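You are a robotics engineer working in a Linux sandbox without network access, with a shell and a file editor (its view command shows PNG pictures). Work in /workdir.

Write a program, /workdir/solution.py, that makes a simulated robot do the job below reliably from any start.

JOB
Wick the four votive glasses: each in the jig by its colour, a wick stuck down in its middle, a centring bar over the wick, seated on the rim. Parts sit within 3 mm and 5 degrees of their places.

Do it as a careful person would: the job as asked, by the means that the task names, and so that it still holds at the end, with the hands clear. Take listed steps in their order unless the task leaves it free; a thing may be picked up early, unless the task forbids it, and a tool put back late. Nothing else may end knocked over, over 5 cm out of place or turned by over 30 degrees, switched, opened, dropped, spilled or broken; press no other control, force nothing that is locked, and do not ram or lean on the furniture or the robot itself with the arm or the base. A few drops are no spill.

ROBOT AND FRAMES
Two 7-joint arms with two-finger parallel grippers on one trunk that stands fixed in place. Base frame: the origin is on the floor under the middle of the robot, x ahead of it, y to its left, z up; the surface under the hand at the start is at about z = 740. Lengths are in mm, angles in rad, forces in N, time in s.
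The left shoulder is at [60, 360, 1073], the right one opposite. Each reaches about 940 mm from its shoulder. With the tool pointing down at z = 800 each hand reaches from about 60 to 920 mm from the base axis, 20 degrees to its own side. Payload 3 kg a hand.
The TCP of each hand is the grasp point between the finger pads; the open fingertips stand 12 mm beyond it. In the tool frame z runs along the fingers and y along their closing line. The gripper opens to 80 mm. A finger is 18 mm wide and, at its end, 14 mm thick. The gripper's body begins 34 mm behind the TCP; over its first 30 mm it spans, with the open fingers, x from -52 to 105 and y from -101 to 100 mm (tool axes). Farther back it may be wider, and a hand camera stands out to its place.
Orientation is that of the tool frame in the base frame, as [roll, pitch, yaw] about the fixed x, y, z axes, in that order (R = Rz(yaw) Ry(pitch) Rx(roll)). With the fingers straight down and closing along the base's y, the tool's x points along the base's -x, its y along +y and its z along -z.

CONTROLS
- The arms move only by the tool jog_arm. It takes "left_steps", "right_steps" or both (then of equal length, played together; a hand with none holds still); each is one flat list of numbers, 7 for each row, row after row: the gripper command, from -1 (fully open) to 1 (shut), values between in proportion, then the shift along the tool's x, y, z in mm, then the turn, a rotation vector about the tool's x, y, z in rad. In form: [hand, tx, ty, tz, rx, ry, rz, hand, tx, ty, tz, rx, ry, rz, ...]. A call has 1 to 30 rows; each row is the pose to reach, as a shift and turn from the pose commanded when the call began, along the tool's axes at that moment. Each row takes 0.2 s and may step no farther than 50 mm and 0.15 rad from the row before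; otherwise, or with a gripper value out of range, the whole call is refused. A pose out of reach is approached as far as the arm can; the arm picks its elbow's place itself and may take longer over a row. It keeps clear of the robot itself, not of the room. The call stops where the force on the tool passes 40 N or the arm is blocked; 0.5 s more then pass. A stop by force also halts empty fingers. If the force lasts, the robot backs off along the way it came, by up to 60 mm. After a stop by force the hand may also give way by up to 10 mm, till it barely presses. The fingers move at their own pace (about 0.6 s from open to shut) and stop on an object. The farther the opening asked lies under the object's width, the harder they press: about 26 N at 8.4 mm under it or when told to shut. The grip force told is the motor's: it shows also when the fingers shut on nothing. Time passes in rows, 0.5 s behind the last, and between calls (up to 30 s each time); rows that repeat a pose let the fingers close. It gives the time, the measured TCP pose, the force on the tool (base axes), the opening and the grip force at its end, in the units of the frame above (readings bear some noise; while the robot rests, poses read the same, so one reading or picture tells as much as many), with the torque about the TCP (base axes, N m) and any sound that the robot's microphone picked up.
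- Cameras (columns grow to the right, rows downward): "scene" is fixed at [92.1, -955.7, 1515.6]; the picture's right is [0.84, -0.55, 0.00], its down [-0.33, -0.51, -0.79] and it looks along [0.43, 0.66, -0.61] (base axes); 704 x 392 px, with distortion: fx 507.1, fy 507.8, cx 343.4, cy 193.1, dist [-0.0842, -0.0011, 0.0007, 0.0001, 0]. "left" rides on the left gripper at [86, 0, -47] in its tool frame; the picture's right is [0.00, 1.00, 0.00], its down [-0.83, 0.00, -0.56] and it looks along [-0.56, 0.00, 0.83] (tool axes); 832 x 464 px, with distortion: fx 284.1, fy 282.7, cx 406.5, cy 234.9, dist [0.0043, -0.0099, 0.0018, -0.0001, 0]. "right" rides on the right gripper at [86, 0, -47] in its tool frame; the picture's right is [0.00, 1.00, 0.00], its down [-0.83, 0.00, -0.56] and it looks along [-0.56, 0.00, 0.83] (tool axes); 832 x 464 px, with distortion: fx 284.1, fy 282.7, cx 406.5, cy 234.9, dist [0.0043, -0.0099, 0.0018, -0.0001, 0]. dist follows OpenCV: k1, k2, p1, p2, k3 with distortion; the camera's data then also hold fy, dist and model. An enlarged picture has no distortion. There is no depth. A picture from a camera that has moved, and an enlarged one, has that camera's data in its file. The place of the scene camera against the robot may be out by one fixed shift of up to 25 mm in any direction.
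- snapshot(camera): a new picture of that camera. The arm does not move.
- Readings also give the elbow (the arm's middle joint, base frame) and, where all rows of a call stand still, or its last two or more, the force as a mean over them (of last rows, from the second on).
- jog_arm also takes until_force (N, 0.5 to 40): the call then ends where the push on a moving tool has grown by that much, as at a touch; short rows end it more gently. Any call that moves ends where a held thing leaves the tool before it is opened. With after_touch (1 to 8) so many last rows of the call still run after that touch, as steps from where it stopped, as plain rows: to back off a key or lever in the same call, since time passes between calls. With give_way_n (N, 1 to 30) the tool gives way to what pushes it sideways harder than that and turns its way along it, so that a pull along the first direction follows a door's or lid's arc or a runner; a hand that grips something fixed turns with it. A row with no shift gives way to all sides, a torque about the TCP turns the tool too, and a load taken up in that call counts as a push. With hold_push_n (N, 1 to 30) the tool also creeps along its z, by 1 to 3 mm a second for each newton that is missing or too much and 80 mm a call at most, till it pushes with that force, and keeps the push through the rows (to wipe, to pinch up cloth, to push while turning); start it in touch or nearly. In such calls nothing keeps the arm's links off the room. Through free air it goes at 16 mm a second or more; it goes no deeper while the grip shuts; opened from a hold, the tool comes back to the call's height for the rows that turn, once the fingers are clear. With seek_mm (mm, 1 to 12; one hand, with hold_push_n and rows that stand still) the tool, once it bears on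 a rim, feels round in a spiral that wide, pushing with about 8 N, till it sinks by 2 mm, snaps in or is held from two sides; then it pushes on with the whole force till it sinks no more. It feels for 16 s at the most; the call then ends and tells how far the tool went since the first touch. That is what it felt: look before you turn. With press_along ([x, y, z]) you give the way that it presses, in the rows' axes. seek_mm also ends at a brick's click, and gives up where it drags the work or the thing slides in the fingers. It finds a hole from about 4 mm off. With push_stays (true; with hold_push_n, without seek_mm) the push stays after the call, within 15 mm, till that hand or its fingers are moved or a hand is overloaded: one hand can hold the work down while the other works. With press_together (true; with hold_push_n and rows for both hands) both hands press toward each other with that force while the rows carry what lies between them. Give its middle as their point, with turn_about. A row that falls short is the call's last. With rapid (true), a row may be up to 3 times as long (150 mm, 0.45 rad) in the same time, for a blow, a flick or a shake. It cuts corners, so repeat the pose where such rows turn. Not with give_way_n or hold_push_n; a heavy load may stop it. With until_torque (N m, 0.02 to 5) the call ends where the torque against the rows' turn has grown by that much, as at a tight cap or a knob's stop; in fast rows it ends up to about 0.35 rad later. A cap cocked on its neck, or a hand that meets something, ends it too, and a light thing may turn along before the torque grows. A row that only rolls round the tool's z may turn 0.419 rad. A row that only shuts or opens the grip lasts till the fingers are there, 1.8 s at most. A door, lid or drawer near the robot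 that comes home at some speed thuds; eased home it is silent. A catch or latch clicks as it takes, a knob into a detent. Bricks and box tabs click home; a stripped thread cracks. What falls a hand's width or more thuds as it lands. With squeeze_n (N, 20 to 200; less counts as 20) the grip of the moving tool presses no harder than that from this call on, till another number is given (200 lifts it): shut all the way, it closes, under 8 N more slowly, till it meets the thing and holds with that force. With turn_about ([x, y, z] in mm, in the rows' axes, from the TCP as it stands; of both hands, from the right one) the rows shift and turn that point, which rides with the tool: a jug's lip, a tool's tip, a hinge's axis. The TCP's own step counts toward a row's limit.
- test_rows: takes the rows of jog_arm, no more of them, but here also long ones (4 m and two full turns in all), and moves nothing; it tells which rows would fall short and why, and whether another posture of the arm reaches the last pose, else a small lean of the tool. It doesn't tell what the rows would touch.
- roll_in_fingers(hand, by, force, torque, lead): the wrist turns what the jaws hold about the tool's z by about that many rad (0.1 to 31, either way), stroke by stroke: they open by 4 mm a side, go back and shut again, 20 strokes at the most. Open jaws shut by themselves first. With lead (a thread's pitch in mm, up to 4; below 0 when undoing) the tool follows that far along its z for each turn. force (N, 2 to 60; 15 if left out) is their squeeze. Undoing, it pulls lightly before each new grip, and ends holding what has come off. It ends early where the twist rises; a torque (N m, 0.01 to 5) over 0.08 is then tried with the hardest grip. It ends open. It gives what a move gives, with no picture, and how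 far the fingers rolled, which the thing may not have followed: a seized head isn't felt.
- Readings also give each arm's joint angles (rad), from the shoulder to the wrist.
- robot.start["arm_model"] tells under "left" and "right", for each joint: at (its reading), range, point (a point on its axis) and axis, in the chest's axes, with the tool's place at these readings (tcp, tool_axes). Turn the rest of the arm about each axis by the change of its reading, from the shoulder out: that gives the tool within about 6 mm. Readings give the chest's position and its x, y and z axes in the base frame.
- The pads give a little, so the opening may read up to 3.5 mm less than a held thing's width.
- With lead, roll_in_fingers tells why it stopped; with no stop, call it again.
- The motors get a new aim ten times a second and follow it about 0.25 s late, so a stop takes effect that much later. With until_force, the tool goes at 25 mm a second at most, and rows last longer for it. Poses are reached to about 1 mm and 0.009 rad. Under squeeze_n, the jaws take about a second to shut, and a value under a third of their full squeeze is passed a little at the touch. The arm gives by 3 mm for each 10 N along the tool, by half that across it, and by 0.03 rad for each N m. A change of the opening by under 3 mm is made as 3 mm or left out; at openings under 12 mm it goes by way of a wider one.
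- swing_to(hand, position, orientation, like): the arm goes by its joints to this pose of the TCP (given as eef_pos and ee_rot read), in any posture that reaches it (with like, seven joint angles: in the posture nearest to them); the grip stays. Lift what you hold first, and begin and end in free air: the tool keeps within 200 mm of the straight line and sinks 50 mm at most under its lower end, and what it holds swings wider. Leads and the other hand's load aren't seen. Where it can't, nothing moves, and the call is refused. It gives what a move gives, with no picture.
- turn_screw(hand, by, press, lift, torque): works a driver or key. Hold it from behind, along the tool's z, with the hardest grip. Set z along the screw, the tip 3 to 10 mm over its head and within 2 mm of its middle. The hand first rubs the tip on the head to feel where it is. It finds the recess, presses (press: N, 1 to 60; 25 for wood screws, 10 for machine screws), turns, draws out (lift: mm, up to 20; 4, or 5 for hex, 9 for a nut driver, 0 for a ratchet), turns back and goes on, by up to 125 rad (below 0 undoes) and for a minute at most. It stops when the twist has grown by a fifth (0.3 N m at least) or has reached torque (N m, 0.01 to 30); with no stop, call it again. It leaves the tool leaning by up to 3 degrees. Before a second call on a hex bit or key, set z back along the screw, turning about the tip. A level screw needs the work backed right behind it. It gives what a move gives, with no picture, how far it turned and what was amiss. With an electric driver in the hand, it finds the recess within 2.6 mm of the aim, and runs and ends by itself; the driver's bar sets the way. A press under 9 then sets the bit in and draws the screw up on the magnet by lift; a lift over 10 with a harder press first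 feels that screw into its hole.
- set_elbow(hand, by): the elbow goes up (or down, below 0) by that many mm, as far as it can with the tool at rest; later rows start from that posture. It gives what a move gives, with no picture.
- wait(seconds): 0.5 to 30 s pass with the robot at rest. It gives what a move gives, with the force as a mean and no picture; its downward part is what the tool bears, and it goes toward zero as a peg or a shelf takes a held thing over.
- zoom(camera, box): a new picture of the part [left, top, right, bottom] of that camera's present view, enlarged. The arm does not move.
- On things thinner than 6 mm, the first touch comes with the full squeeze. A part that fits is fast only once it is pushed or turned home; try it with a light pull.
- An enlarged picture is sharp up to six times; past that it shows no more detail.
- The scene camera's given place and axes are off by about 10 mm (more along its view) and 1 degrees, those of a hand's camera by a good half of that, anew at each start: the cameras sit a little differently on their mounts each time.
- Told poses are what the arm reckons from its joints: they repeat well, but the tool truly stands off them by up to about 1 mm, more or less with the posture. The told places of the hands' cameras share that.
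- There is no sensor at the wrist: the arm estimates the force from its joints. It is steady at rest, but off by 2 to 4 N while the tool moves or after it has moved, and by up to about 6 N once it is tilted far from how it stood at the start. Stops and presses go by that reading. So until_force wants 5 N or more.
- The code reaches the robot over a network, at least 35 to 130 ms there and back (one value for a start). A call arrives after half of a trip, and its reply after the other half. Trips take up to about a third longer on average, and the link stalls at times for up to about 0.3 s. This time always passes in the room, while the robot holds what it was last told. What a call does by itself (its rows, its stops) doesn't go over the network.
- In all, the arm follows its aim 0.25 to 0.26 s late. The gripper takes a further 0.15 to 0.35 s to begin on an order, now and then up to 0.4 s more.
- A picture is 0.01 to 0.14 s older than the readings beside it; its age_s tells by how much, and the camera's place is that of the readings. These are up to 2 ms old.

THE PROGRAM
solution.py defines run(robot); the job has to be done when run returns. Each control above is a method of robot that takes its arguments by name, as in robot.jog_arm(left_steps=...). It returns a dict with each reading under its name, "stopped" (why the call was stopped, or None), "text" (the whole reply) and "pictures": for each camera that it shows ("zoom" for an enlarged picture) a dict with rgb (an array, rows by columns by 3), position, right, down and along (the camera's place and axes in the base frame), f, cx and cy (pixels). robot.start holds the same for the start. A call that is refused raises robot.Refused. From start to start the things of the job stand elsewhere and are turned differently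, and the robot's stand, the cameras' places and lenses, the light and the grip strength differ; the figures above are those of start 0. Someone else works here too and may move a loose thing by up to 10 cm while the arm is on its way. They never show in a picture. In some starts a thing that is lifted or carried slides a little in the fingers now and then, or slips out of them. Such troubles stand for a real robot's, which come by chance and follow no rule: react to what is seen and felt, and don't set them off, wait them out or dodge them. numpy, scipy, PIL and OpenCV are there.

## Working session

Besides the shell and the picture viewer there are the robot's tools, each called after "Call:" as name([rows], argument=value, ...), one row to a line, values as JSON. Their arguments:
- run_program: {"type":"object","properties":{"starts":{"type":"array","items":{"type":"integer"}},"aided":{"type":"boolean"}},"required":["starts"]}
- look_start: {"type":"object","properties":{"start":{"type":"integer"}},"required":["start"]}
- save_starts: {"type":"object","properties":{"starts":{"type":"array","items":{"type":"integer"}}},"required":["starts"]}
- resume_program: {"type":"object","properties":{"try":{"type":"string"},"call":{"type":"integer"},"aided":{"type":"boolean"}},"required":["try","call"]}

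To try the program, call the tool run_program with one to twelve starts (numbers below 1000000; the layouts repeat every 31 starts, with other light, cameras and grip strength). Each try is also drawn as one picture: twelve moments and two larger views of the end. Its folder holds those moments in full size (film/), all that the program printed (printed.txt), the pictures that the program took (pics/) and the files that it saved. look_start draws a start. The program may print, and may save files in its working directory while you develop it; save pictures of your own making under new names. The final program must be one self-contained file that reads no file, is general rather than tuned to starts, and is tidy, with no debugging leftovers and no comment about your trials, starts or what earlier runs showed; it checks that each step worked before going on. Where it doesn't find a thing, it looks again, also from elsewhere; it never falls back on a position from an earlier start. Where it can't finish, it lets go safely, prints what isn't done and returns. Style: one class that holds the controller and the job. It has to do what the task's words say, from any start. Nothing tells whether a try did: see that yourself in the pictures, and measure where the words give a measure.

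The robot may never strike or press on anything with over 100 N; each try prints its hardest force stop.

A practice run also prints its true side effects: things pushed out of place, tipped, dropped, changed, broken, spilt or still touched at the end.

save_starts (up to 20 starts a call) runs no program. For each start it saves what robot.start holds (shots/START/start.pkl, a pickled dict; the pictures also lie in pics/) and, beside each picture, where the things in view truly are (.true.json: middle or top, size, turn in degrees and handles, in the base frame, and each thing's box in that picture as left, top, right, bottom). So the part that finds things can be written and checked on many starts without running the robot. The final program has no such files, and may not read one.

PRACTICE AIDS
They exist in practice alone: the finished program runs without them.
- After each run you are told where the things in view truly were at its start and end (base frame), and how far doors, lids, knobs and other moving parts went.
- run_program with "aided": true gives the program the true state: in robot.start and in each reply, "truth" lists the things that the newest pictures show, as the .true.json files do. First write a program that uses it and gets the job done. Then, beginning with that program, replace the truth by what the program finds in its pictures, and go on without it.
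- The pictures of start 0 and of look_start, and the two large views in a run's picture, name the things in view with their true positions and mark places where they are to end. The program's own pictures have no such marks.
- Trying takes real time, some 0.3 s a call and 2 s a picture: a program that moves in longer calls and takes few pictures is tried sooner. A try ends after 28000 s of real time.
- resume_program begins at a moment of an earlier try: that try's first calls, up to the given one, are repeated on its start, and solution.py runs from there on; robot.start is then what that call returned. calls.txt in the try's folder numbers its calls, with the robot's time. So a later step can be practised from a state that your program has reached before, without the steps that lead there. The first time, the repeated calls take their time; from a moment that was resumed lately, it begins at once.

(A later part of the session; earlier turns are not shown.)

```bash
cd /workdir; for s in 634 608 665 629; do echo == $s; grep -E "DEEPER|passed its limit|FAR bad|SETBACK" runs/048_start$s/log.txt | sed 's/ q \[[^]]*\]//; s/MSG stops so far[^M]*//; s/the force on the tool passed.*/FORCE/' | grep -B1 -E "FORCE|SETBACK" | grep -v '^--' | cut -c1-170; done; echo; grep -B4 "SETBACK pick the fingers" runs/048_start665/log.txt | sed 's/ q \[[^]]*\]//' | cut -c1-200; echo; grep -B8 "SETBACK pick a bar is no longer" runs/048_start634/log.txt | sed 's/ q \[[^]]*\]//' | cut -c1-200; grep -h "as_seen bar" runs/048_*/log.txt | grep -o "truetilt [0-9.]*" | sort | uniq -c
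```

```text
== 634
[149 239.6s r416] DEEPER 5
[155 246.8s r427]   jog right 5  [855.7, -614.8, 754.9] F [0.0, -0.3, 2.1] w 80.0 0.1 MSG stopped in row 4 (right hand): FORCE
[156 247.6s r428] SETBACK pick the fingers did not close on the bar
[175 277.3s r464] DEEPER 10
[178 280.6s r469]   jog right 5  [857.3, -615.8, 755.1] F [0.2, 0.7, 2.4] w 71.2 40.8 MSG stopped in row 5 (right hand): FORCE
[179 281.6s r470] SETBACK pick the fingers did not close on the bar
[219 336.8s r539] DEEPER 5
[222 339.6s r543]   jog right 5  [857.5, -613.4, 755.2] F [-1.1, -1.1, 1.4] w 80.0 0.1 MSG stopped in row 4 (right hand): FORCE
[223 340.4s r544] SETBACK pick the fingers did not close on the bar
[234 356.2s r563] DEEPER 7
[237 361.8s r570] SETBACK pick a bar is no longer where it was seen
[248 378.0s r589] DEEPER 10
[253 387.9s r600] SETBACK pick the fingers did not close on the bar
== 608
[81 132.0s r236] SETBACK pick a glass is no longer where it was seen
[181 294.5s r484] DEEPER 7
[184 297.9s r489]   jog right 5  [878.8, -566.5, 754.6] F [-2.0, -2.1, 1.0] w 79.8 0.0 MSG stopped in row 4 (right hand): FORCE
[185 298.7s r490] SETBACK pick the fingers did not close on the bar
[196 315.4s r510] DEEPER 10
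[200 322.5s r517]   jog right 5  [876.3, -566.3, 754.9] F [-0.5, -0.4, 0.0] w 79.8 0.1 MSG stopped in row 4 (right hand): FORCE
[201 323.3s r518] SETBACK pick the fingers did not close on the bar
[234 372.6s r578] DEEPER 3.5
[237 376.0s r583]   jog right 5  [878.1, -566.2, 754.7] F [-1.7, -0.4, 0.3] w 79.8 0.0 MSG stopped in row 4 (right hand): FORCE
[238 376.8s r583] SETBACK pick the fingers did not close on the bar
[264 415.3s r630] DEEPER 10
[267 418.1s r633]   jog right 5  [874.9, -566.5, 754.7] F [-0.8, -1.2, -0.2] w 80.1 0.1 MSG stopped in row 4 (right hand): FORCE
[268 418.9s r634] SETBACK pick the fingers did not close on the bar
== 665
[62 106.6s r193] SETBACK pick a glass is no longer where it was seen
[226 368.1s r586] DEEPER 3.5
[229 371.1s r589]   jog right 5  [855.5, -614.4, 755.4] F [-0.5, -1.4, -0.4] w 79.8 0.1 MSG stopped in row 4 (right hand): FORCE
[230 371.9s r591] SETBACK pick the fingers did not close on the bar
[256 412.5s r640] DEEPER 10
[259 415.4s r644]   jog right 5  [855.9, -614.5, 755.4] F [0.3, -0.7, 0.8] w 80.1 0.0 MSG stopped in row 4 (right hand): FORCE
[260 416.2s r645] SETBACK pick the fingers did not close on the bar
== 629
[121 201.3s r359] SETBACK seat_glass a glass slipped out of the fingers
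[191 299.8s r512] DEEPER 10
[194 303.1s r516]   jog right 5  [880.3, -506.7, 755.1] F [0.7, -1.6, 1.4] w 33.6 0.3 MSG stopped in row 4 (right hand): FORCE
[195 303.9s r517] SETBACK pick the fingers did not close on the bar
[234 358.8s r589] DEEPER 5
[237 361.6s r592]   jog right 5  [880.1, -506.3, 754.9] F [1.7, -1.9, 2.1] w 33.6 0.0 MSG stopped in row 5 (right hand): FORCE
[238 362.4s r593] SETBACK pick the fingers did not close on the bar
[248 376.7s r610] DEEPER 7
[252 384.4s r617]   jog right 5  [880.4, -506.6, 754.7] F [-0.2, -1.1, 2.1] w 34.2 0.1 MSG stopped in row 5 (right hand): FORCE
[253 385.2s r618] SETBACK pick the fingers did not close on the bar
[263 399.6s r637] DEEPER 10
[267 407.4s r644]   jog right 5  [879.7, -506.0, 754.6] F [0.8, -1.6, 2.2] w 34.4 0.0 MSG stopped in row 4 (right hand): FORCE
[268 408.1s r645] SETBACK pick the fingers did not close on the bar

[227 369.2s r587]   jog right 2  [855.1, -614.4, 794.5] F [-0.3, -2.2, -1.7] w 80.1 0.0
[228 369.2s r588]  fit as_seen bar x [ 0.02 -0.15 -0.  ] p [ 856.58 -614.63  740.  ] tilt 0.0 yaw 83.6 sup 0.82 ERR [1.58 0.37 0.  ] truetilt 0 dyaw 0.6
[229 371.1s r589]   jog right 5  [855.5, -614.4, 755.4] F [-0.5, -1.4, -0.4] w 79.8 0.1 MSG stops so far: 1, the hardest at 40 N MSG stopped in row 4 (right hand): the force on the tool passed its lim
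[230 371.9s r591]   jog right 1  [855.5, -614.3, 755.4] F [-0.2, -1.4, -1.2] w 80.1 0.1 MSG stops so far: 1, the hardest at 40 N
[230 371.9s r591] SETBACK pick the fingers did not close on the bar
--
[257 413.6s r640]   jog right 2  [855.9, -614.8, 794.3] F [-1.4, -0.6, -1.9] w 80.1 0.1 MSG stops so far: 1, the hardest at 40 N
[258 413.6s r642]  fit as_seen bar x [-0.2  -0.05 -0.01] p [ 857.19 -615.05  740.  ] tilt 0.0 yaw 84.2 sup 0.84 ERR [ 1.19 -0.05  0.  ] truetilt 0 dyaw 0.2
[259 415.4s r644]   jog right 5  [855.9, -614.5, 755.4] F [0.3, -0.7, 0.8] w 80.1 0.0 MSG stops so far: 2, the hardest at 40 N MSG stopped in row 4 (right hand): the force on the tool passed its limit
[260 416.2s r645]   jog right 1  [856.0, -614.7, 755.4] F [0.0, -2.2, -0.4] w 80.1 0.1 MSG stops so far: 2, the hardest at 40 N
[260 416.2s r645] SETBACK pick the fingers did not close on the bar

[234 356.2s r563] > pick right bar[ 857.83 -614.27  740.  ]
[235 360.0s r566]   jog right 7  [836.4, -607.8, 871.8] F [1.0, -1.0, -1.1] w 80.0 0.1 MSG stops so far: 3, the hardest at 40 N
[236 361.8s r568]   jog right 6  [856.5, -614.6, 794.3] F [1.3, 0.6, -0.7] w 80.0 0.0 MSG stops so far: 3, the hardest at 40 N
[237 361.8s r569]  fit as_seen bar x [ 11.43 -12.58  -0.04] p [ 869.26 -626.84  740.  ] tilt 0.0 yaw 81.1 sup 0.25 ERR [-10.74  45.16   0.  ] truetilt 0 dyaw -0.9
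[237 361.8s r569]  fit rolled_over bar x [  8.63 -12.01   1.17  -0.03] p [ 866.46 -626.28  741.17] tilt 0.0 yaw 81.9 sup 0.21 ERR [-13.54  45.72   1.17] truetilt 0 dyaw -0.1
[237 361.8s r569]  fit rolled_over bar x [17.01 -9.6   4.82 -0.08] p [ 866.89 -622.96  752.82] tilt 90.0 yaw 79.0 sup 0.23 ERR [-5.25 47.52  4.82] truetilt 0 dyaw -3.0
[237 361.8s r570]  fit rolled_over bar x [13.78 -8.8  -0.36  0.11] p [ 871.6  -623.06  755.64] tilt 180.0 yaw 90.1 sup 0.21 ERR [-8.4  48.94 -0.36] truetilt 0 dyaw 8.1
[237 361.8s r570]  fit rolled_over bar x [  9.6  -11.56   6.99   0.04] p [ 875.38 -626.74  754.99] tilt 90.0 yaw 85.6 sup 0.27 ERR [-12.6   45.88   6.99] truetilt 0 dyaw 3.6
[237 361.8s r570] SETBACK pick a bar is no longer where it was seen
     62 truetilt 0
```

```bash
cd /workdir && cat build.sh && ./build.sh final; awk 'length>100' solution.py; grep -n -E "open\(|pickle|truth|_log|practice" solution.py; diff /tmp/solution_045.py solution.py; wc solution.py; python -c "import ast;ast.parse(open('solution.py').read())"
```

```text
#!/bin/bash
cd /workdir; cat src/p1.py src/p2.py src/p3.py src/p4.py > solution.py
[ "$1" = final ] || cat src/dbg.py >> solution.py
python3 -c "import solution"
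8a9
> from contextlib import suppress
1339,1340c1340,1343
<         self.set_opening(hand, 0)
<         if not max(grasp.width - 4, 0.4) < self.width(hand) < grasp.width + 1.5:
---
>         with suppress(Setback):  # The fingers may hold the thing even if the call is stopped.
>             self.set_opening(hand, 0)
>         if not (max(grasp.width - 4, 0.4) < self.width(hand) < grasp.width + 1.5
>                 and np.linalg.norm(arm.p - grasp.pose[:3]) < 8):
 1676  9477 79808 solution.py
```

```bash
cd /workdir; ls; ls -d */ ; for d in $(ls -d tries/* runs/* 2>/dev/null); do echo "$d $(stat -c '%w | %y' $d | cut -c1-19,37-58) $(ls $d | tr '\n' ' ' | cut -c1-100)"; done | tail -60
```

```text
build.sh
dev
pics
runs
shots
solution.py
src
start0
dev/
pics/
runs/
shots/
src/
start0/
runs/036_start482 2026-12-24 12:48:37| 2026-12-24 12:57:14. calls.txt dbg.pkl film film.png log.txt pics printed.txt solution.py 
runs/036_start484 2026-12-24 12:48:59| 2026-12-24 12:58:38. calls.txt dbg.pkl film film.png log.txt pics printed.txt solution.py 
runs/037_start485 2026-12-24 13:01:01| 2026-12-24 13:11:02. calls.txt dbg.pkl film film.png log.txt pics printed.txt solution.py 
runs/037_start486 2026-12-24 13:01:01| 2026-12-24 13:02:14. calls.txt dbg.pkl film film.png log.txt pics printed.txt solution.py 
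runs/037_start487 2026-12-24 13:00:38| 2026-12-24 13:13:34. calls.txt dbg.pkl film film.png log.txt pics printed.txt solution.py 
runs/037_start488 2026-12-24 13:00:38| 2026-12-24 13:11:31. calls.txt dbg.pkl film film.png log.txt pics printed.txt solution.py 
runs/037_start489 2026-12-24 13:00:38| 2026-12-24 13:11:03. calls.txt dbg.pkl film film.png log.txt pics printed.txt solution.py 
runs/037_start490 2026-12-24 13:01:01| 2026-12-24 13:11:39. calls.txt dbg.pkl film film.png log.txt pics printed.txt solution.py 
runs/037_start491 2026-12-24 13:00:58| 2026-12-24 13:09:13. calls.txt dbg.pkl film film.png log.txt pics printed.txt solution.py 
runs/037_start492 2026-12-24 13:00:38| 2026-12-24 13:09:54. calls.txt dbg.pkl film film.png log.txt pics printed.txt solution.py 
runs/044_start1002 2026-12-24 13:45:26| 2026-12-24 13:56:57. calls.txt dbg.pkl film film.png log.txt pics printed.txt solution.py 
runs/044_start1021 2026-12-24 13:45:55| 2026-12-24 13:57:08. calls.txt dbg.pkl film film.png log.txt pics printed.txt solution.py 
runs/044_start1029 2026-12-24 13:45:25| 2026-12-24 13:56:47. calls.txt dbg.pkl film film.png log.txt pics printed.txt solution.py 
runs/044_start1030 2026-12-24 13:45:56| 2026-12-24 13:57:48. calls.txt dbg.pkl film film.png log.txt pics printed.txt solution.py 
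runs/044_start1037 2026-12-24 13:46:24| 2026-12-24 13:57:11. calls.txt dbg.pkl film film.png log.txt pics printed.txt solution.py 
runs/044_start1058 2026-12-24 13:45:27| 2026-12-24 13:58:30. calls.txt dbg.pkl film film.png log.txt pics printed.txt solution.py 
runs/044_start1072 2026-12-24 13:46:25| 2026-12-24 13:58:06. calls.txt dbg.pkl film film.png log.txt pics printed.txt solution.py 
runs/044_start1100 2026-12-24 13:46:27| 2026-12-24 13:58:14. calls.txt dbg.pkl film film.png log.txt pics printed.txt solution.py 
runs/044_start1107 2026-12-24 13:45:52| 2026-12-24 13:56:24. calls.txt dbg.pkl film film.png log.txt pics printed.txt solution.py 
runs/044_start1116 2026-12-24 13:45:55| 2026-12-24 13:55:56. calls.txt dbg.pkl film film.png log.txt pics printed.txt solution.py 
runs/044_start1119 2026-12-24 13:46:22| 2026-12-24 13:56:48. calls.txt dbg.pkl film film.png log.txt pics printed.txt solution.py 
runs/044_start486 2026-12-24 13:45:27| 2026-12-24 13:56:02. calls.txt dbg.pkl film film.png log.txt pics printed.txt solution.py 
runs/045_start605 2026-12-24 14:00:42| 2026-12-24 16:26:16. calls.txt film film.png pics printed.txt solution.py 
runs/045_start606 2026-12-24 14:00:12| 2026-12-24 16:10:47. calls.txt film film.png pics printed.txt solution.py 
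runs/045_start607 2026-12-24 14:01:22| 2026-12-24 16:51:51. calls.txt film film.png pics printed.txt solution.py 
runs/045_start608 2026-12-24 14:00:43| 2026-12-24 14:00:43. pics printed.txt solution.py 
runs/045_start609 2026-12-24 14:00:39| 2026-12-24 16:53:50. calls.txt film film.png pics printed.txt solution.py 
runs/045_start610 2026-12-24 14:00:08| 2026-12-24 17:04:31. calls.txt film film.png pics printed.txt solution.py 
runs/045_start611 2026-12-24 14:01:16| 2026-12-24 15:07:44. calls.txt film film.png pics printed.txt solution.py 
runs/045_start612 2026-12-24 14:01:22| 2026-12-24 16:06:22. calls.txt film film.png pics printed.txt solution.py 
runs/045_start613 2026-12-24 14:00:43| 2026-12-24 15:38:21. calls.txt film film.png pics printed.txt solution.py 
runs/045_start614 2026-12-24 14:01:21| 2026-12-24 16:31:03. calls.txt film film.png pics printed.txt solution.py 
runs/045_start615 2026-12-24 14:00:11| 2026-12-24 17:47:21. calls.txt film film.png pics printed.txt solution.py 
runs/045_start616 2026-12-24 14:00:12| 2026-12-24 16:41:21. calls.txt film film.png pics printed.txt solution.py 
runs/046_start608 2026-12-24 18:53:46| 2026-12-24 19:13:10. calls.txt dbg.pkl film film.png log.txt pics printed.txt solution.py 
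runs/046_start629 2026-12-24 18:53:52| 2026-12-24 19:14:12. calls.txt dbg.pkl film film.png log.txt pics printed.txt solution.py 
runs/046_start634 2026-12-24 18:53:52| 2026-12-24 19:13:30. calls.txt dbg.pkl film film.png log.txt pics printed.txt solution.py 
runs/046_start639 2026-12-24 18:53:49| 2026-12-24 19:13:42. calls.txt dbg.pkl film film.png log.txt pics printed.txt solution.py 
runs/046_start644 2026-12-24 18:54:39| 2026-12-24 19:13:07. calls.txt dbg.pkl film film.png log.txt pics printed.txt solution.py 
runs/046_start646 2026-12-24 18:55:57| 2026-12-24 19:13:32. calls.txt dbg.pkl film film.png log.txt pics printed.txt solution.py 
runs/046_start660 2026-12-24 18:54:41| 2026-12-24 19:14:26. calls.txt dbg.pkl film film.png log.txt pics printed.txt solution.py 
runs/046_start665 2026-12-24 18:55:52| 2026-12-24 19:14:28. calls.txt dbg.pkl film film.png log.txt pics printed.txt solution.py 
runs/046_start670 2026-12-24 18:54:41| 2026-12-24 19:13:57. calls.txt dbg.pkl film film.png log.txt pics printed.txt solution.py 
runs/046_start691 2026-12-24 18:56:01| 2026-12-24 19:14:41. calls.txt dbg.pkl film film.png log.txt pics printed.txt solution.py 
runs/046_start696 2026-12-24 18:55:49| 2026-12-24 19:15:21. calls.txt dbg.pkl film film.png log.txt pics printed.txt solution.py 
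runs/046_start701 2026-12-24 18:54:40| 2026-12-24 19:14:01. calls.txt dbg.pkl film film.png log.txt pics printed.txt solution.py 
runs/047_start608 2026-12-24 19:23:48| 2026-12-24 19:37:57. calls.txt dbg.pkl film film.png log.txt pics printed.txt solution.py 
runs/047_start629 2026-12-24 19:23:47| 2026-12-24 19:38:19. calls.txt dbg.pkl film film.png log.txt pics printed.txt solution.py 
runs/047_start634 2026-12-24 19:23:49| 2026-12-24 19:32:33. calls.txt dbg.pkl film film.png log.txt pics printed.txt solution.py 
runs/047_start639 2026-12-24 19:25:31| 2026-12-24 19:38:20. calls.txt dbg.pkl film film.png log.txt pics printed.txt solution.py 
runs/047_start660 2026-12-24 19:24:42| 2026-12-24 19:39:06. calls.txt dbg.pkl film film.png log.txt pics printed.txt solution.py 
runs/047_start670 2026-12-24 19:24:42| 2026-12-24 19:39:10. calls.txt dbg.pkl film film.png log.txt pics printed.txt solution.py 
runs/047_start691 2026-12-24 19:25:32| 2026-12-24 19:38:24. calls.txt dbg.pkl film film.png log.txt pics printed.txt solution.py 
runs/047_start701 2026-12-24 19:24:40| 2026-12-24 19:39:04. calls.txt dbg.pkl film film.png log.txt pics printed.txt solution.py 
runs/047_start763 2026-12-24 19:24:43| 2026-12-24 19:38:21. calls.txt dbg.pkl film film.png log.txt pics printed.txt solution.py 
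runs/047_start794 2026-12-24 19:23:48| 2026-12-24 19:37:39. calls.txt dbg.pkl film film.png log.txt pics printed.txt solution.py 
runs/048_start608 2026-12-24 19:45:09| 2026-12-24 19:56:34. calls.txt dbg.pkl film film.png log.txt pics printed.txt solution.py 
runs/048_start629 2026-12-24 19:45:10| 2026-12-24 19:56:45. calls.txt dbg.pkl film film.png log.txt pics printed.txt solution.py 
runs/048_start634 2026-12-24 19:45:12| 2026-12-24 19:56:03. calls.txt dbg.pkl film film.png log.txt pics printed.txt solution.py 
runs/048_start665 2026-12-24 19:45:12| 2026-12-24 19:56:45. calls.txt dbg.pkl film film.png log.txt pics printed.txt solution.py 
```

```bash
cd /workdir; sed -n 1,560p solution.py
```

```text
"""Wick four votive glasses: glasses into the jig, then the wicks, then the centring bars.

Lengths are in mm and angles in rad. A hand's pose is [x, y, z, yaw, lean, tilt]: with the
angles at zero the fingers point down and close along the base's y; lean turns them about
their closing line, away from the hand camera, and tilt takes that line out of level. A thing
has a frame (R, p) in the middle of its underside, with z up when it stands.
"""
import itertools
from contextlib import suppress
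from types import SimpleNamespace as Record

import cv2
import numpy as np
from scipy.optimize import least_squares, linear_sum_assignment
from scipy.spatial.transform import Rotation

HANDS = ("left", "right")
UP = np.array([0.0, 0.0, 1.0])
TABLE_Z = 740.0
WORK_CENTRE, WORK_HALF = (650.0, -230.0), (370.0, 690.0)

JIG_HALF, JIG_HEIGHT = (49.0, 168.0), 22.0
POCKET_X, POCKET_YS, POCKET_FLOOR, POCKET_RADIUS = 8.0, (-126.0, -42.0, 42.0, 126.0), 8.0, 28.3
DOT_X, DOT_RADIUS = -36.0, 8.4
GLASS_RADIUS, GLASS_BORE, GLASS_HEIGHT, GLASS_FLOOR, GLASS_HEEL = 27.0, 24.0, 62.0, 6.0, 3.0
WICK_RADIUS, WICK_HEIGHT, TAB_RADIUS, TAB_HEIGHT = 1.3, 92.0, 10.0, 1.5
BAR_HALF, BAR_HEIGHT, BAR_BOSS = (36.0, 9.0), 16.0, 4.0
SLOT_HALF, FUNNEL_HALF = (6.0, 2.5), (10.0, 5.5)
BOARD_HALF, BOARD_HEIGHT, WICK_PITCH = (110.0, 35.0), 4.0, 54.0
LEAFLET_HALF, LEAFLET_LENGTH, LEAFLET_LEAN, LEAFLET_DEPTH = 210.0, 302.0, 0.51, 195.0

# Tints: log(red / green) and log(blue / green), less those of the table.
TINTS = {"yellow": (0.24, -0.51), "blue": (-0.13, 0.29),
         "pink": (0.36, 0.11), "green": (-0.22, -0.15)}

CAMERA_AT = np.array([86.0, 0.0, -47.5])
CAMERA_AXES = np.array([[0.0, 1.0, 0.0], [-0.8268, 0.0, -0.5625], [-0.5625, 0.0, 0.8268]]).T
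FULL_OPENING = 80.0
PAD_AT = np.array([0.0, 0.0, 3.0])

STAGES = ("glass in the jig", "wick stuck down", "bar on the rim")
WICK_PRESS, BAR_PRESS = 13.0, 11.0
ROWS_PER_CALL = 9
BULGES = (0, -0.13, 0.13, -0.26, 0.26, -0.4, 0.4)
ALL_YAWS = np.radians(np.arange(-270, 271, 10.0))
LEAN_RANGES = {"glass": (-1.05, 0.79), "wick": (-1.05, 0.79), "bar": (-0.79, 0.48)}
SAFE_TILT = 0.45  # A glass or bar that is let go at this tilt falls back on its underside.

HOME = {"left": (390, 370, 1060, 0, 0, 0), "right": (390, -500, 1060, 0, 0, 0)}
LOOKOUTS = {"left": [(410, 90, 1080, 0, 0, 0), (610, 110, 1040, 0, 0, 0)],
            "right": [(450, -260, 1090, 0, 0, 0), (620, -540, 1035, 0, -0.15, 0),
                      (440, -560, 1035, 0, -0.15, 0)]}


# ---------------------------------------------------------------- geometry

def unit(v):
    return v / (np.linalg.norm(v, axis=-1, keepdims=True) + 1e-9)


def wrap(angle, period=2 * np.pi):
    return (angle + period / 2) % period - period / 2


def turn(axis, angles):
    """Rotation matrices about one axis."""
    return Rotation.from_rotvec(np.multiply.outer(angles, axis)).as_matrix()


def bearing(v):
    return np.arctan2(v[..., 1], v[..., 0])


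def heading(R):
    return bearing(R[:, 0])


def upright(thing):
    return thing.R[2, 2] > np.cos(0.09)


def tool_axes(poses):
    """The tool's orientation for one pose or many."""
    angles = np.asarray(poses)[..., [3, 5, 4]] * (1, 1, -1)
    return Rotation.from_euler("ZXY", angles).as_matrix() * (-1, 1, -1)


def tool_angles(R):
    return Rotation.from_matrix(R * (-1, 1, -1)).as_euler("ZXY")[[0, 2, 1]] * (1, -1, 1)


def raised(pose, by):
    return pose + np.multiply.outer(by, [0, 0, 1, 0, 0, 0])


def grid(*axes):
    return np.stack(np.meshgrid(*axes, indexing="ij"), -1)


# ---------------------------------------------------------------- outlines
# An outline lists a thing's visible edges as rows of [point, tangent] in its own frame,
# for a camera at `eye` in that frame.

def circle(x, y, z, radius, count):
    a = np.linspace(0, 2 * np.pi, count, endpoint=False)
    return np.c_[x + radius * np.cos(a), y + radius * np.sin(a), z + 0 * a,
                 -np.sin(a), np.cos(a), 0 * a]


def line(start, end, count):
    along = np.subtract(end, start)
    points = start + np.outer((np.arange(count) + 1) / (count + 1), along)
    return np.c_[points, np.tile(unit(along), (count, 1))]


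def rectangle(half, z, counts):
    x, y = half
    return np.vstack([line((-x, k * y, z), (x, k * y, z), counts[0]) for k in (-1, 1)]
                     + [line((k * x, -y, z), (k * x, y, z), counts[1]) for k in (-1, 1)])


def near_sides(eye, edge):
    """Those sides of a rectangle that face the camera."""
    outward = np.sign(edge[:, :2]) * np.abs(edge[:, [4, 3]])
    return edge[(unit(eye - edge[:, :3])[:, :2] * outward).sum(1) > 0.1]


def flanks(eye, radius, low, high, count):
    """The two silhouette lines of an upright cylinder."""
    distance = np.hypot(eye[0], eye[1])
    if distance < radius + 15:
        return np.empty((0, 6))
    angles = np.arctan2(eye[1], eye[0]) + np.array([-1, 1]) * np.arccos(radius / distance)
    return np.vstack([line((x, y, low), (x, y, high), count)
                      for x, y in radius * np.c_[np.cos(angles), np.sin(angles)]])


def rim_outline(eye):
    return np.vstack([circle(0, 0, GLASS_HEIGHT, r, 48) for r in (GLASS_RADIUS, GLASS_BORE)])


def bridged_rim_outline(eye):
    rim = rim_outline(eye)
    return rim[np.abs(rim[:, 1]) > BAR_HALF[1] + 3]


def glass_outline(eye):
    def near_side(edge):
        return edge[((eye[:2] - edge[:, :2]) * edge[:, :2]).sum(1) > 0]
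    foot, lip = (circle(0, 0, z, GLASS_RADIUS, 48) for z in (GLASS_HEEL, GLASS_HEIGHT))
    return np.vstack([rim_outline(eye) if eye[2] > GLASS_HEIGHT + 8 else near_side(lip),
                      foot if eye[2] < 0 else near_side(foot),
                      flanks(eye, GLASS_RADIUS, 0, GLASS_HEIGHT, 12)])


def tab_outline(eye):
    return circle(0, 0, TAB_HEIGHT, TAB_RADIUS, 40)


def wick_outline(eye):
    return np.vstack([tab_outline(eye), flanks(eye, WICK_RADIUS, 6, WICK_HEIGHT, 16)])


def pinched_wick_outline(eye):
    """A wick looks narrower between the fingers."""
    across = unit(np.cross(UP, eye))
    narrow = np.eye(3) - 0.12 * np.outer(across, across)
    return (wick_outline(eye).reshape(-1, 3) @ narrow).reshape(-1, 6)


def wick_end_outline(eye):
    return np.vstack([circle(0, 0, WICK_HEIGHT, WICK_RADIUS, 16),
                      flanks(eye, WICK_RADIUS, WICK_HEIGHT - 14, WICK_HEIGHT, 10)])


def upper_wick_outline(eye):
    """The part of a wick that shows above the glasses."""
    return np.vstack([circle(0, 0, WICK_HEIGHT, WICK_RADIUS, 6),
                      flanks(eye, WICK_RADIUS, GLASS_HEIGHT - GLASS_FLOOR, WICK_HEIGHT, 16)])


def bar_outline(eye):
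    upper, lower = rectangle(BAR_HALF, BAR_HEIGHT, (20, 8)), rectangle(BAR_HALF, BAR_BOSS, (20, 6))
    lower[np.abs(lower[:, 0]) < 19, 2] = 0
    if eye[2] > BAR_HEIGHT + 20:
        return np.vstack([upper, near_sides(eye, lower), rectangle(SLOT_HALF, BAR_HEIGHT, (8, 5))])
    if eye[2] < -20:
        return np.vstack([lower, near_sides(eye, upper), rectangle(FUNNEL_HALF, 0, (8, 5))])
    x, y = BAR_HALF * np.sign(eye[:2])
    ends = [line((k * x, y, BAR_BOSS), (k * x, y, BAR_HEIGHT), 8) for k in (-1, 1)]
    return np.vstack([near_sides(eye, upper), near_sides(eye, lower), *ends])


def jig_outline(eye):
    return np.vstack([rectangle(JIG_HALF, JIG_HEIGHT, (44, 16))]
                     + [circle(DOT_X, y, JIG_HEIGHT, DOT_RADIUS, 24) for y in POCKET_YS])


def empty_jig_outline(eye):
    """The jig with its pockets and its foot, which show even where glare pales the dots."""
    top, foot = (rectangle(JIG_HALF, z, (8, 20)) for z in (JIG_HEIGHT, 0))
    return np.vstack([top, near_sides(eye, foot)]
                     + [circle(POCKET_X, y, JIG_HEIGHT - 1, POCKET_RADIUS, 20) for y in POCKET_YS]
                     + [circle(DOT_X, y, JIG_HEIGHT, DOT_RADIUS, 10) for y in POCKET_YS])


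def leaflet_outline(eye):
    """The card's border and ruled panels; its frame is in the middle of its lower edge."""
    def at(y, t):
        return t * np.sin(LEAFLET_LEAN), y, 2 + t * np.cos(LEAFLET_LEAN)
    return np.vstack([line(at(-LEAFLET_HALF, t), at(LEAFLET_HALF, t), 20) for t in (0, 140)]
                     + [line(at(y, 0), at(y, 270), 10)
                        for y in (-LEAFLET_HALF, -67.3, 67.3, LEAFLET_HALF)])


# ---------------------------------------------------------------- camera
# A view is a picture with the tool's frame (R, p) and the record of its camera. The
# camera's `mount` is its shift and turn away from the nominal place on the hand.

def tool_frame_of(picture):
    axes = np.array([picture["right"], picture["down"], picture["along"]]).T
    R = Rotation.from_matrix(axes @ CAMERA_AXES.T).as_matrix()
    return R, np.asarray(picture["position"]) - R @ CAMERA_AT


def make_view(picture, camera, opening):
    R, p = tool_frame_of(picture)
    image = cv2.GaussianBlur(np.asarray(picture["rgb"], np.float32), (0, 0), 0.8)
    view = Record(R=R, p=p + camera.offset, camera=camera, image=image, blurred={},
                  focal=np.array([picture["f"], picture.get("fy", picture["f"])]),
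                  centre=np.array([picture["cx"], picture["cy"]]),
                  distortion=picture.get("dist", np.zeros(5)))
    log = np.log(image + 8)
    view.colour = np.dstack([log[..., 0] - log[..., 1], log[..., 2] - log[..., 1], log[..., 1]])

    # Edge directions as doubled angles, of a length that saturates for clear edges.
    gx, gy = (cv2.Sobel(image, cv2.CV_32F, *d, scale=1 / 8) for d in ((1, 0), (0, 1)))
    xx, yy, xy = (gx * gx).sum(2), (gy * gy).sum(2), (gx * gy).sum(2)
    grain = max(3.0, 5 * float(np.median((xx + yy)[::4, ::4])))
    view.edges = np.dstack([xx - yy, 2 * xy]) / (xx + yy + grain)[..., None]
    view.faint = np.sqrt(grain)

    view.clear = np.zeros(image.shape[:2], np.float32)
    view.clear[4:-4, 4:-4] = 1
    sections = [(13, -0.3, 15), (-7, -0.3, 15), (-24, 7, 25), (-36, 7, 25)]
    for side, part in itertools.product((-1, 1), zip(sections, sections[1:])):
        corners = [(x, side * (opening / 2 + y), z)
                   for z, *ys in part for y in ys for x in (-10.5, 10.5)]
        pixels = project(view, view.p + np.array(corners) @ R.T)
        cv2.fillConvexPoly(view.clear, cv2.convexHull(pixels.astype(np.int32)), 0)
    view.edges *= view.clear[..., None]
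    return view


def eye_of(view):
    return view.p + view.R @ (CAMERA_AT + view.camera.mount[:3])


def project(view, points):
    axes = view.R @ CAMERA_AXES @ Rotation.from_rotvec(view.camera.mount[3:]).as_matrix()
    q = (points - eye_of(view)) @ axes
    depth = np.maximum(q[..., 2], 1.0)
    x, y = np.clip(q[..., 0] / depth, -9, 9), np.clip(q[..., 1] / depth, -9, 9)
    if np.any(view.distortion):
        k1, k2, p1, p2, k3 = view.distortion
        r = np.minimum(x * x + y * y, 4.0)
        gain = 1 + r * (k1 + r * (k2 + r * k3))
        x, y = (x * gain + 2 * p1 * x * y + p2 * (r + 2 * x * x),
                y * gain + 2 * p2 * x * y + p1 * (r + 2 * y * y))
    return np.stack([x, y], -1) * view.focal + view.centre


def sample(layer, pixels):
    """A picture layer's values at a two-dimensional array of pixels; zero outside it."""
    return cv2.remap(layer, pixels.astype(np.float32), None, cv2.INTER_LINEAR)


def level_grid(centre, half, step, z):
    xs, ys = (c + np.arange(-h, h + step / 2, step) for c, h in zip(centre, half))
    return grid(xs, ys, [z])[:, :, 0]


def colours_at(view, points):
    """Tints and log brightness against the table's, and whether the points are in sight."""
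    pixels = project(view, points)
    seen = sample(view.clear, pixels)
    return (sample(view.colour, pixels) - view.camera.table) * seen[..., None], seen


def table_colour(view):
    pixels = project(view, level_grid(WORK_CENTRE, (200, 450), 5, TABLE_Z))
    return np.median(sample(view.colour, pixels)[sample(view.clear, pixels) > 0.9], axis=0)


def ramp(value, low, high):
    return np.clip((value - low) / (high - low), 0, 1).astype(np.float32)


def likeness(colours, tint):
    """From 0 to 1: how well colours match a tint, which glare may have paled."""
    length = np.linalg.norm(tint)
    along = colours[..., :2] @ np.array(tint) / length
    across = np.abs(colours[..., :2] @ np.array([-tint[1], tint[0]])) / length
    return (ramp(along, 0.2 * length, 0.5 * length)
            * ramp(np.arctan2(across, along), 0.55, 0.3))


def peaks(score, least, spacing, most):
    """Indices of the highest peaks of a map, at least `spacing` cells from each other."""
    score, found = score.astype(np.float32), []
    while len(found) < most and score.max() > least:
        i, j = np.unravel_index(score.argmax(), score.shape)
        found.append((i, j))
        cv2.circle(score, (int(j), int(i)), spacing, -1.0, -1)
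    return found


def mean_over(layer, mask):
    return cv2.filter2D(layer, -1, (mask / mask.sum()).astype(np.float32),
                        borderType=cv2.BORDER_CONSTANT)


# ---------------------------------------------------------------- fitting outlines

def image_outline(view, outline, R, p):
    """Pixels and edge normals of an outline, for one frame or many."""
    R = np.swapaxes(R, -1, -2)
    points = outline[:, :3] @ R + p[..., None, :]
    pixels = project(view, points)
    along = unit(project(view, points + 0.2 * outline[:, 3:] @ R) - pixels)
    return pixels, along[..., ::-1] * (1, -1)


def agreement(view, outline, R, p, blur):
    """For many frames: how well each outline point lies along an edge, and if it is in sight."""
    blur = round(min(max(blur, 0.5), 8.0) * 2) / 2
    if blur not in view.blurred:
        view.blurred[blur] = cv2.GaussianBlur(view.edges, (0, 0), blur)
    pixels, n = image_outline(view, outline, R, p)
    field = sample(view.blurred[blur], pixels)
    return (field[..., 0] * (n[..., 0] ** 2 - n[..., 1] ** 2)
            + field[..., 1] * 2 * n[..., 0] * n[..., 1]), sample(view.clear, pixels)


def mean_in_sight(scores, seen):
    return scores.sum(1) / np.maximum(seen.sum(1), 0.5 * seen.shape[1])


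def nearest_edges(view, outline, R, p, reach):
    """The outline's points that have an edge within `reach` pixels, with edge and normal."""
    pixels, normals = image_outline(view, outline, R, p)
    steps = np.arange(-reach - 1, reach + 1.01, 0.5)
    across = pixels[:, None] + steps[:, None] * normals[:, None]
    along = (normals[:, ::-1] * (1, -1))[:, None]
    profile = sum(sample(view.image, across + k * along) for k in (-1.3, 0, 1.3)) / 3
    slope = np.linalg.norm(profile[:, 2:] - profile[:, :-2], axis=2)
    before, here, after = slope[:, :-2], slope[:, 1:-1], slope[:, 2:]
    strength = here * ((here > before) & (here >= after) & (here > view.faint))
    best = (np.sqrt(strength) * np.exp(-(steps[2:-2] / reach) ** 2)).argmax(1)
    at = np.arange(len(best)), best
    bend = np.minimum(before[at] - 2 * here[at] + after[at], -1e-6)
    shift = steps[2:-2][best] + 0.25 * (before[at] - after[at]) / bend
    good = (strength[at] > 0) & (sample(view.clear, across).min(1) > 0.9)
    return outline[good, :3], (pixels + shift[:, None] * normals)[good], normals[good]


def scale_at(view, point):
    """Pixels to the mm at a point."""
    return view.focal[0] / np.linalg.norm(point - eye_of(view))


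def outline_in(view, shape, R, p):
    return shape((eye_of(view) - p) @ R)


def refine(views, shape, frame, x, spread, reaches):
    """Least-squares fit of an outline to the edges near it; `frame` maps x to (R, p)."""
    for reach in reaches:
        R, p = frame(x)
        found = [nearest_edges(v, outline_in(v, shape, R, p), R, p, reach) for v in views]

        def misses(y):
            R, p = frame(y)
            return np.concatenate([((project(v, points @ R.T + p) - edges) * normals).sum(1)
                                   for v, (points, edges, normals) in zip(views, found)]
                                  + [y / spread])
        x = least_squares(misses, x, loss="cauchy", f_scale=reach / 4, x_scale=spread,
                          max_nfev=15).x
    return x


def support(views, shape, R, p):
    """From 0 to 1: how much of an outline the pictures bear out."""
    parts = [agreement(v, outline_in(v, shape, R, p), R[None], p[None], 0.5) for v in views]
    return mean_in_sight(*(np.hstack(part) for part in zip(*parts)))[0]


def best_trial(views, shape, frame, spans, steps):
    """Of a grid of x within `spans`, the one at which an outline fits best, and its score."""
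    trials = grid(*[np.arange(-round(s / d), round(s / d) + 1) * d
                    for s, d in zip(spans, steps)]).reshape(-1, len(spans))
    R, p = frame(np.zeros(len(spans)))
    score = -0.03 * ((trials / spans) ** 2).mean(1)
    for view in views:
        outline, blur = outline_in(view, shape, R, p), 0.5 * steps[0] * scale_at(view, p)
        for i in range(0, len(trials), 2000):
            chunk = slice(i, i + 2000)
            score[chunk] += mean_in_sight(*agreement(view, outline, *frame(trials[chunk]), blur))
    return trials[score.argmax()], score.max()


def fit(views, shape, frame, spans, steps):
    """Search x within `spans` for the frame in which an outline fits best, then refine it."""
    x, _ = best_trial(views, shape, frame, spans, steps)
    reach = np.clip(1.2 * steps[0] * max(scale_at(v, frame(x)[1]) for v in views), 2.5, 7)
    x = refine(views, shape, frame, x, np.array(spans, float), (reach, 2.5, 2))
    R, p = frame(x)
    return Record(R=R, p=p, x=x, support=support(views, shape, R, p))


def sliding(p, R=np.eye(3)):
    """Frames of a thing on a level surface, by x = [shift in x and y] and, if given, its turn."""
    def frame(x):
        angle = x[..., 2] if x.shape[-1] > 2 else 0 * x[..., 0]
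        return turn(UP, angle) @ R, p + x[..., :2] @ np.eye(3)[:2]
    return frame


def floating(p, R):
    """The same where the level is not known, by x = [shift in x, y and z, turn]."""
    def frame(x):
        return turn(UP, x[..., 3]) @ R, p + x[..., :3]
    return frame


def tumbling(middle, R):
    """Frames of a glass, by x = [shift of its middle, turn about its own x and y]."""
    def frame(x):
        turned = R @ Rotation.from_rotvec(x[..., 3:] @ np.eye(3)[:2]).as_matrix()
        return turned, middle + x[..., :3] - turned[..., 2] * GLASS_HEIGHT / 2
    return frame


# ---------------------------------------------------------------- finding things

def best_oblongs(layer, half, border, step, yaw_count):
    """For each cell: how well the layer fills an oblong but not its border, and at what yaw."""
    size = int((np.hypot(*half) + border[1]) / step)
    offsets = grid(*[np.arange(-size, size + 1) * step] * 2)
    yaws = np.linspace(-np.pi / 2, np.pi / 2, yaw_count, endpoint=False)
    scores = []
    for yaw in yaws:
        beyond = (np.abs(offsets @ turn(UP, yaw)[:2, :2]) - half).max(-1)
        inside, around = beyond <= 0, (beyond > border[0]) & (beyond <= border[1])
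        kernel = (inside / inside.sum() - around / around.sum()).astype(np.float32)
        scores.append(cv2.filter2D(layer, -1, kernel, borderType=cv2.BORDER_REPLICATE))
    return np.max(scores, 0), yaws[np.argmax(scores, 0)]


def sight_jig(view, R, p):
    """The jig near a given frame, as a camera shows it before it is calibrated."""
    return fit([view], empty_jig_outline, floating(p, R), (24, 24, 21, 0.05), (4, 4, 7, 0.025))


def find_jig(views):
    """The rough frame of the wooden oblong that looks most like the jig, or None."""
    points, rough = level_grid(WORK_CENTRE, WORK_HALF, 4, TABLE_Z + JIG_HEIGHT), []
    for view in views:
        red, blue, _ = np.moveaxis(colours_at(view, points)[0], -1, 0)
        wood = ramp(red - blue, 0.12, 0.27) * ramp(red, 0.02, 0.1)
        score, yaws = best_oblongs(wood, JIG_HALF, (0, 24), 4, 60)
        for at, flip in itertools.product(peaks(score, 0.2, 30, 3), (0, np.pi)):
            frame = sliding(points[at] - JIG_HEIGHT * UP, turn(UP, yaws[at] + flip))
            jig = fit([view], empty_jig_outline, frame, (48, 96, 0.1), (4, 4, 0.025))
            jig.support = np.mean([sight_jig(v, jig.R, jig.p).support for v in views])
            rough.append(jig)
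    return max((j for j in rough if j.support > 0.42), key=lambda j: j.support, default=None)


def calibrate(sightings):
    """Set a camera's mount from (view, rough jig) pairs; gives the jig as that hand finds it."""
    views = [view for view, _ in sightings]
    camera, first = views[0].camera, sightings[0][1]
    place = sliding(np.r_[first.p[:2], TABLE_Z], first.R)
    spread = np.array([50, 50, 0.3, 10, 10, 10, 0.02, 0.02, 0.02])
    marks = grid((DOT_X, -DOT_X), POCKET_YS, [JIG_HEIGHT]).reshape(-1, 3)
    pixels = np.array([project(view, marks @ jig.R.T + jig.p) for view, jig in sightings])

    def frame(x):
        camera.mount = x[3:].copy()
        return place(x[:3])

    def misses(x):
        R, p = frame(x)
        return np.r_[([project(v, marks @ R.T + p) for v in views] - pixels).ravel(), x / spread]
    x = least_squares(misses, np.zeros(9), loss="soft_l1", x_scale=spread).x
    x = refine(views, empty_jig_outline, frame, x, spread, (7, 4))
    R, p = frame(refine(views, jig_outline, frame, x, spread, (3, 2, 2)))
    return Record(R=R, p=p, support=min(support([v], empty_jig_outline, R, p) for v in views))


def dot_colours(views, jig):
    """The colours' names in the order of the pockets."""
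    spots = np.array([circle(DOT_X, y, JIG_HEIGHT, 3, 8)[:, :3] for y in POCKET_YS])
    tints = sum(colours_at(view, spots @ jig.R.T + jig.p)[0].sum(1) for view in views)[:, :2]
    _, order = linear_sum_assignment(-unit(tints) @ unit(np.array(list(TINTS.values()))).T)
    return [list(TINTS)[k] for k in order]


def find_leaflet(views, jig):
    """The leaflet that stands behind the jig."""
    frame = sliding(jig.p + (220, 0, 0))
    rough = fit(views, leaflet_outline, frame, (170, 300, 0.42), (10, 10, 0.06))
    return fit(views, leaflet_outline, sliding(rough.p, rough.R), (15, 15, 0.06), (3, 3, 0.015))


def find_glasses(view):
    rims = level_grid(WORK_CENTRE, WORK_HALF, 2, TABLE_Z + GLASS_HEIGHT)
    at_rim, _ = colours_at(view, rims)
    at_waist, _ = colours_at(view, rims - 45 * UP)
    radius = np.linalg.norm(grid(*[np.arange(-40, 41, 2)] * 2), axis=-1)
    disc, ring = radius < GLASS_RADIUS, (radius > GLASS_RADIUS + 2) & (radius < 38)
    for colour, tint in TINTS.items():
        like = likeness(at_rim, tint)
        score = (0.7 * mean_over(like, disc) + 0.3 * mean_over(likeness(at_waist, tint), disc)
                 - 0.8 * mean_over(like, ring))
        for at in peaks(score, 0.25, 25, 3):
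            glass = fit([view], glass_outline, sliding(rims[at] - GLASS_HEIGHT * UP),
                        (16, 16), (2, 2))
            if glass.support > 0.45:
                yield Record(kind="glass", colour=colour, R=glass.R, p=glass.p,
                             merit=glass.support * score[at])


def colour_patches(views, colour):
    """Points at which some views show a patch of a glass's colour and size."""
    points = level_grid(WORK_CENTRE, np.add(WORK_HALF, 80), 4, TABLE_Z + 38)
    like = seen = 0
    for view in views:
        colours, clear = colours_at(view, points)
        steep = unit(eye_of(view) - points)[..., 2] > 0.55
        like, seen = like + steep * likeness(colours, TINTS[colour]), seen + steep * clear
    like /= np.maximum(seen, 1)
    radius = np.linalg.norm(grid(*[np.arange(-68, 69, 4)] * 2), axis=-1)
    score = mean_over(like, radius < 26) - mean_over(like, (radius > 52) & (radius < 68))
    return [points[at] for at in peaks(score, 0.15, 10, 2)]


def find_stray_glass(views, colour):
    """A glass however it stands or lies, from close views out of several directions, or None."""
    def evidence(glass):
        core = glass.p + grid((-12, 12), (-12, 12), (15, 31, 47)).reshape(1, -1, 3) @ glass.R.T
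        return (glass.support - 0.4) * sum(
            len(outline_in(view, glass_outline, glass.R, glass.p))
            * ramp(likeness(colours_at(view, core)[0], TINTS[colour]).mean(), 0.1, 0.5)
            for view in views)
    attitudes = [turn(UP, yaw) @ turn((0, 1, 0), tilt) for tilt in np.radians(range(0, 91, 15))
                 for yaw in np.linspace(0, 2 * np.pi, 1 + int(23 * np.sin(tilt)), False)]
    frames = [tumbling(p, R) for p in colour_patches(views, colour) for R in attitudes]
    search = (16, 16, 16, 0.15, 0.15), (4, 4, 4, 1, 1)
```

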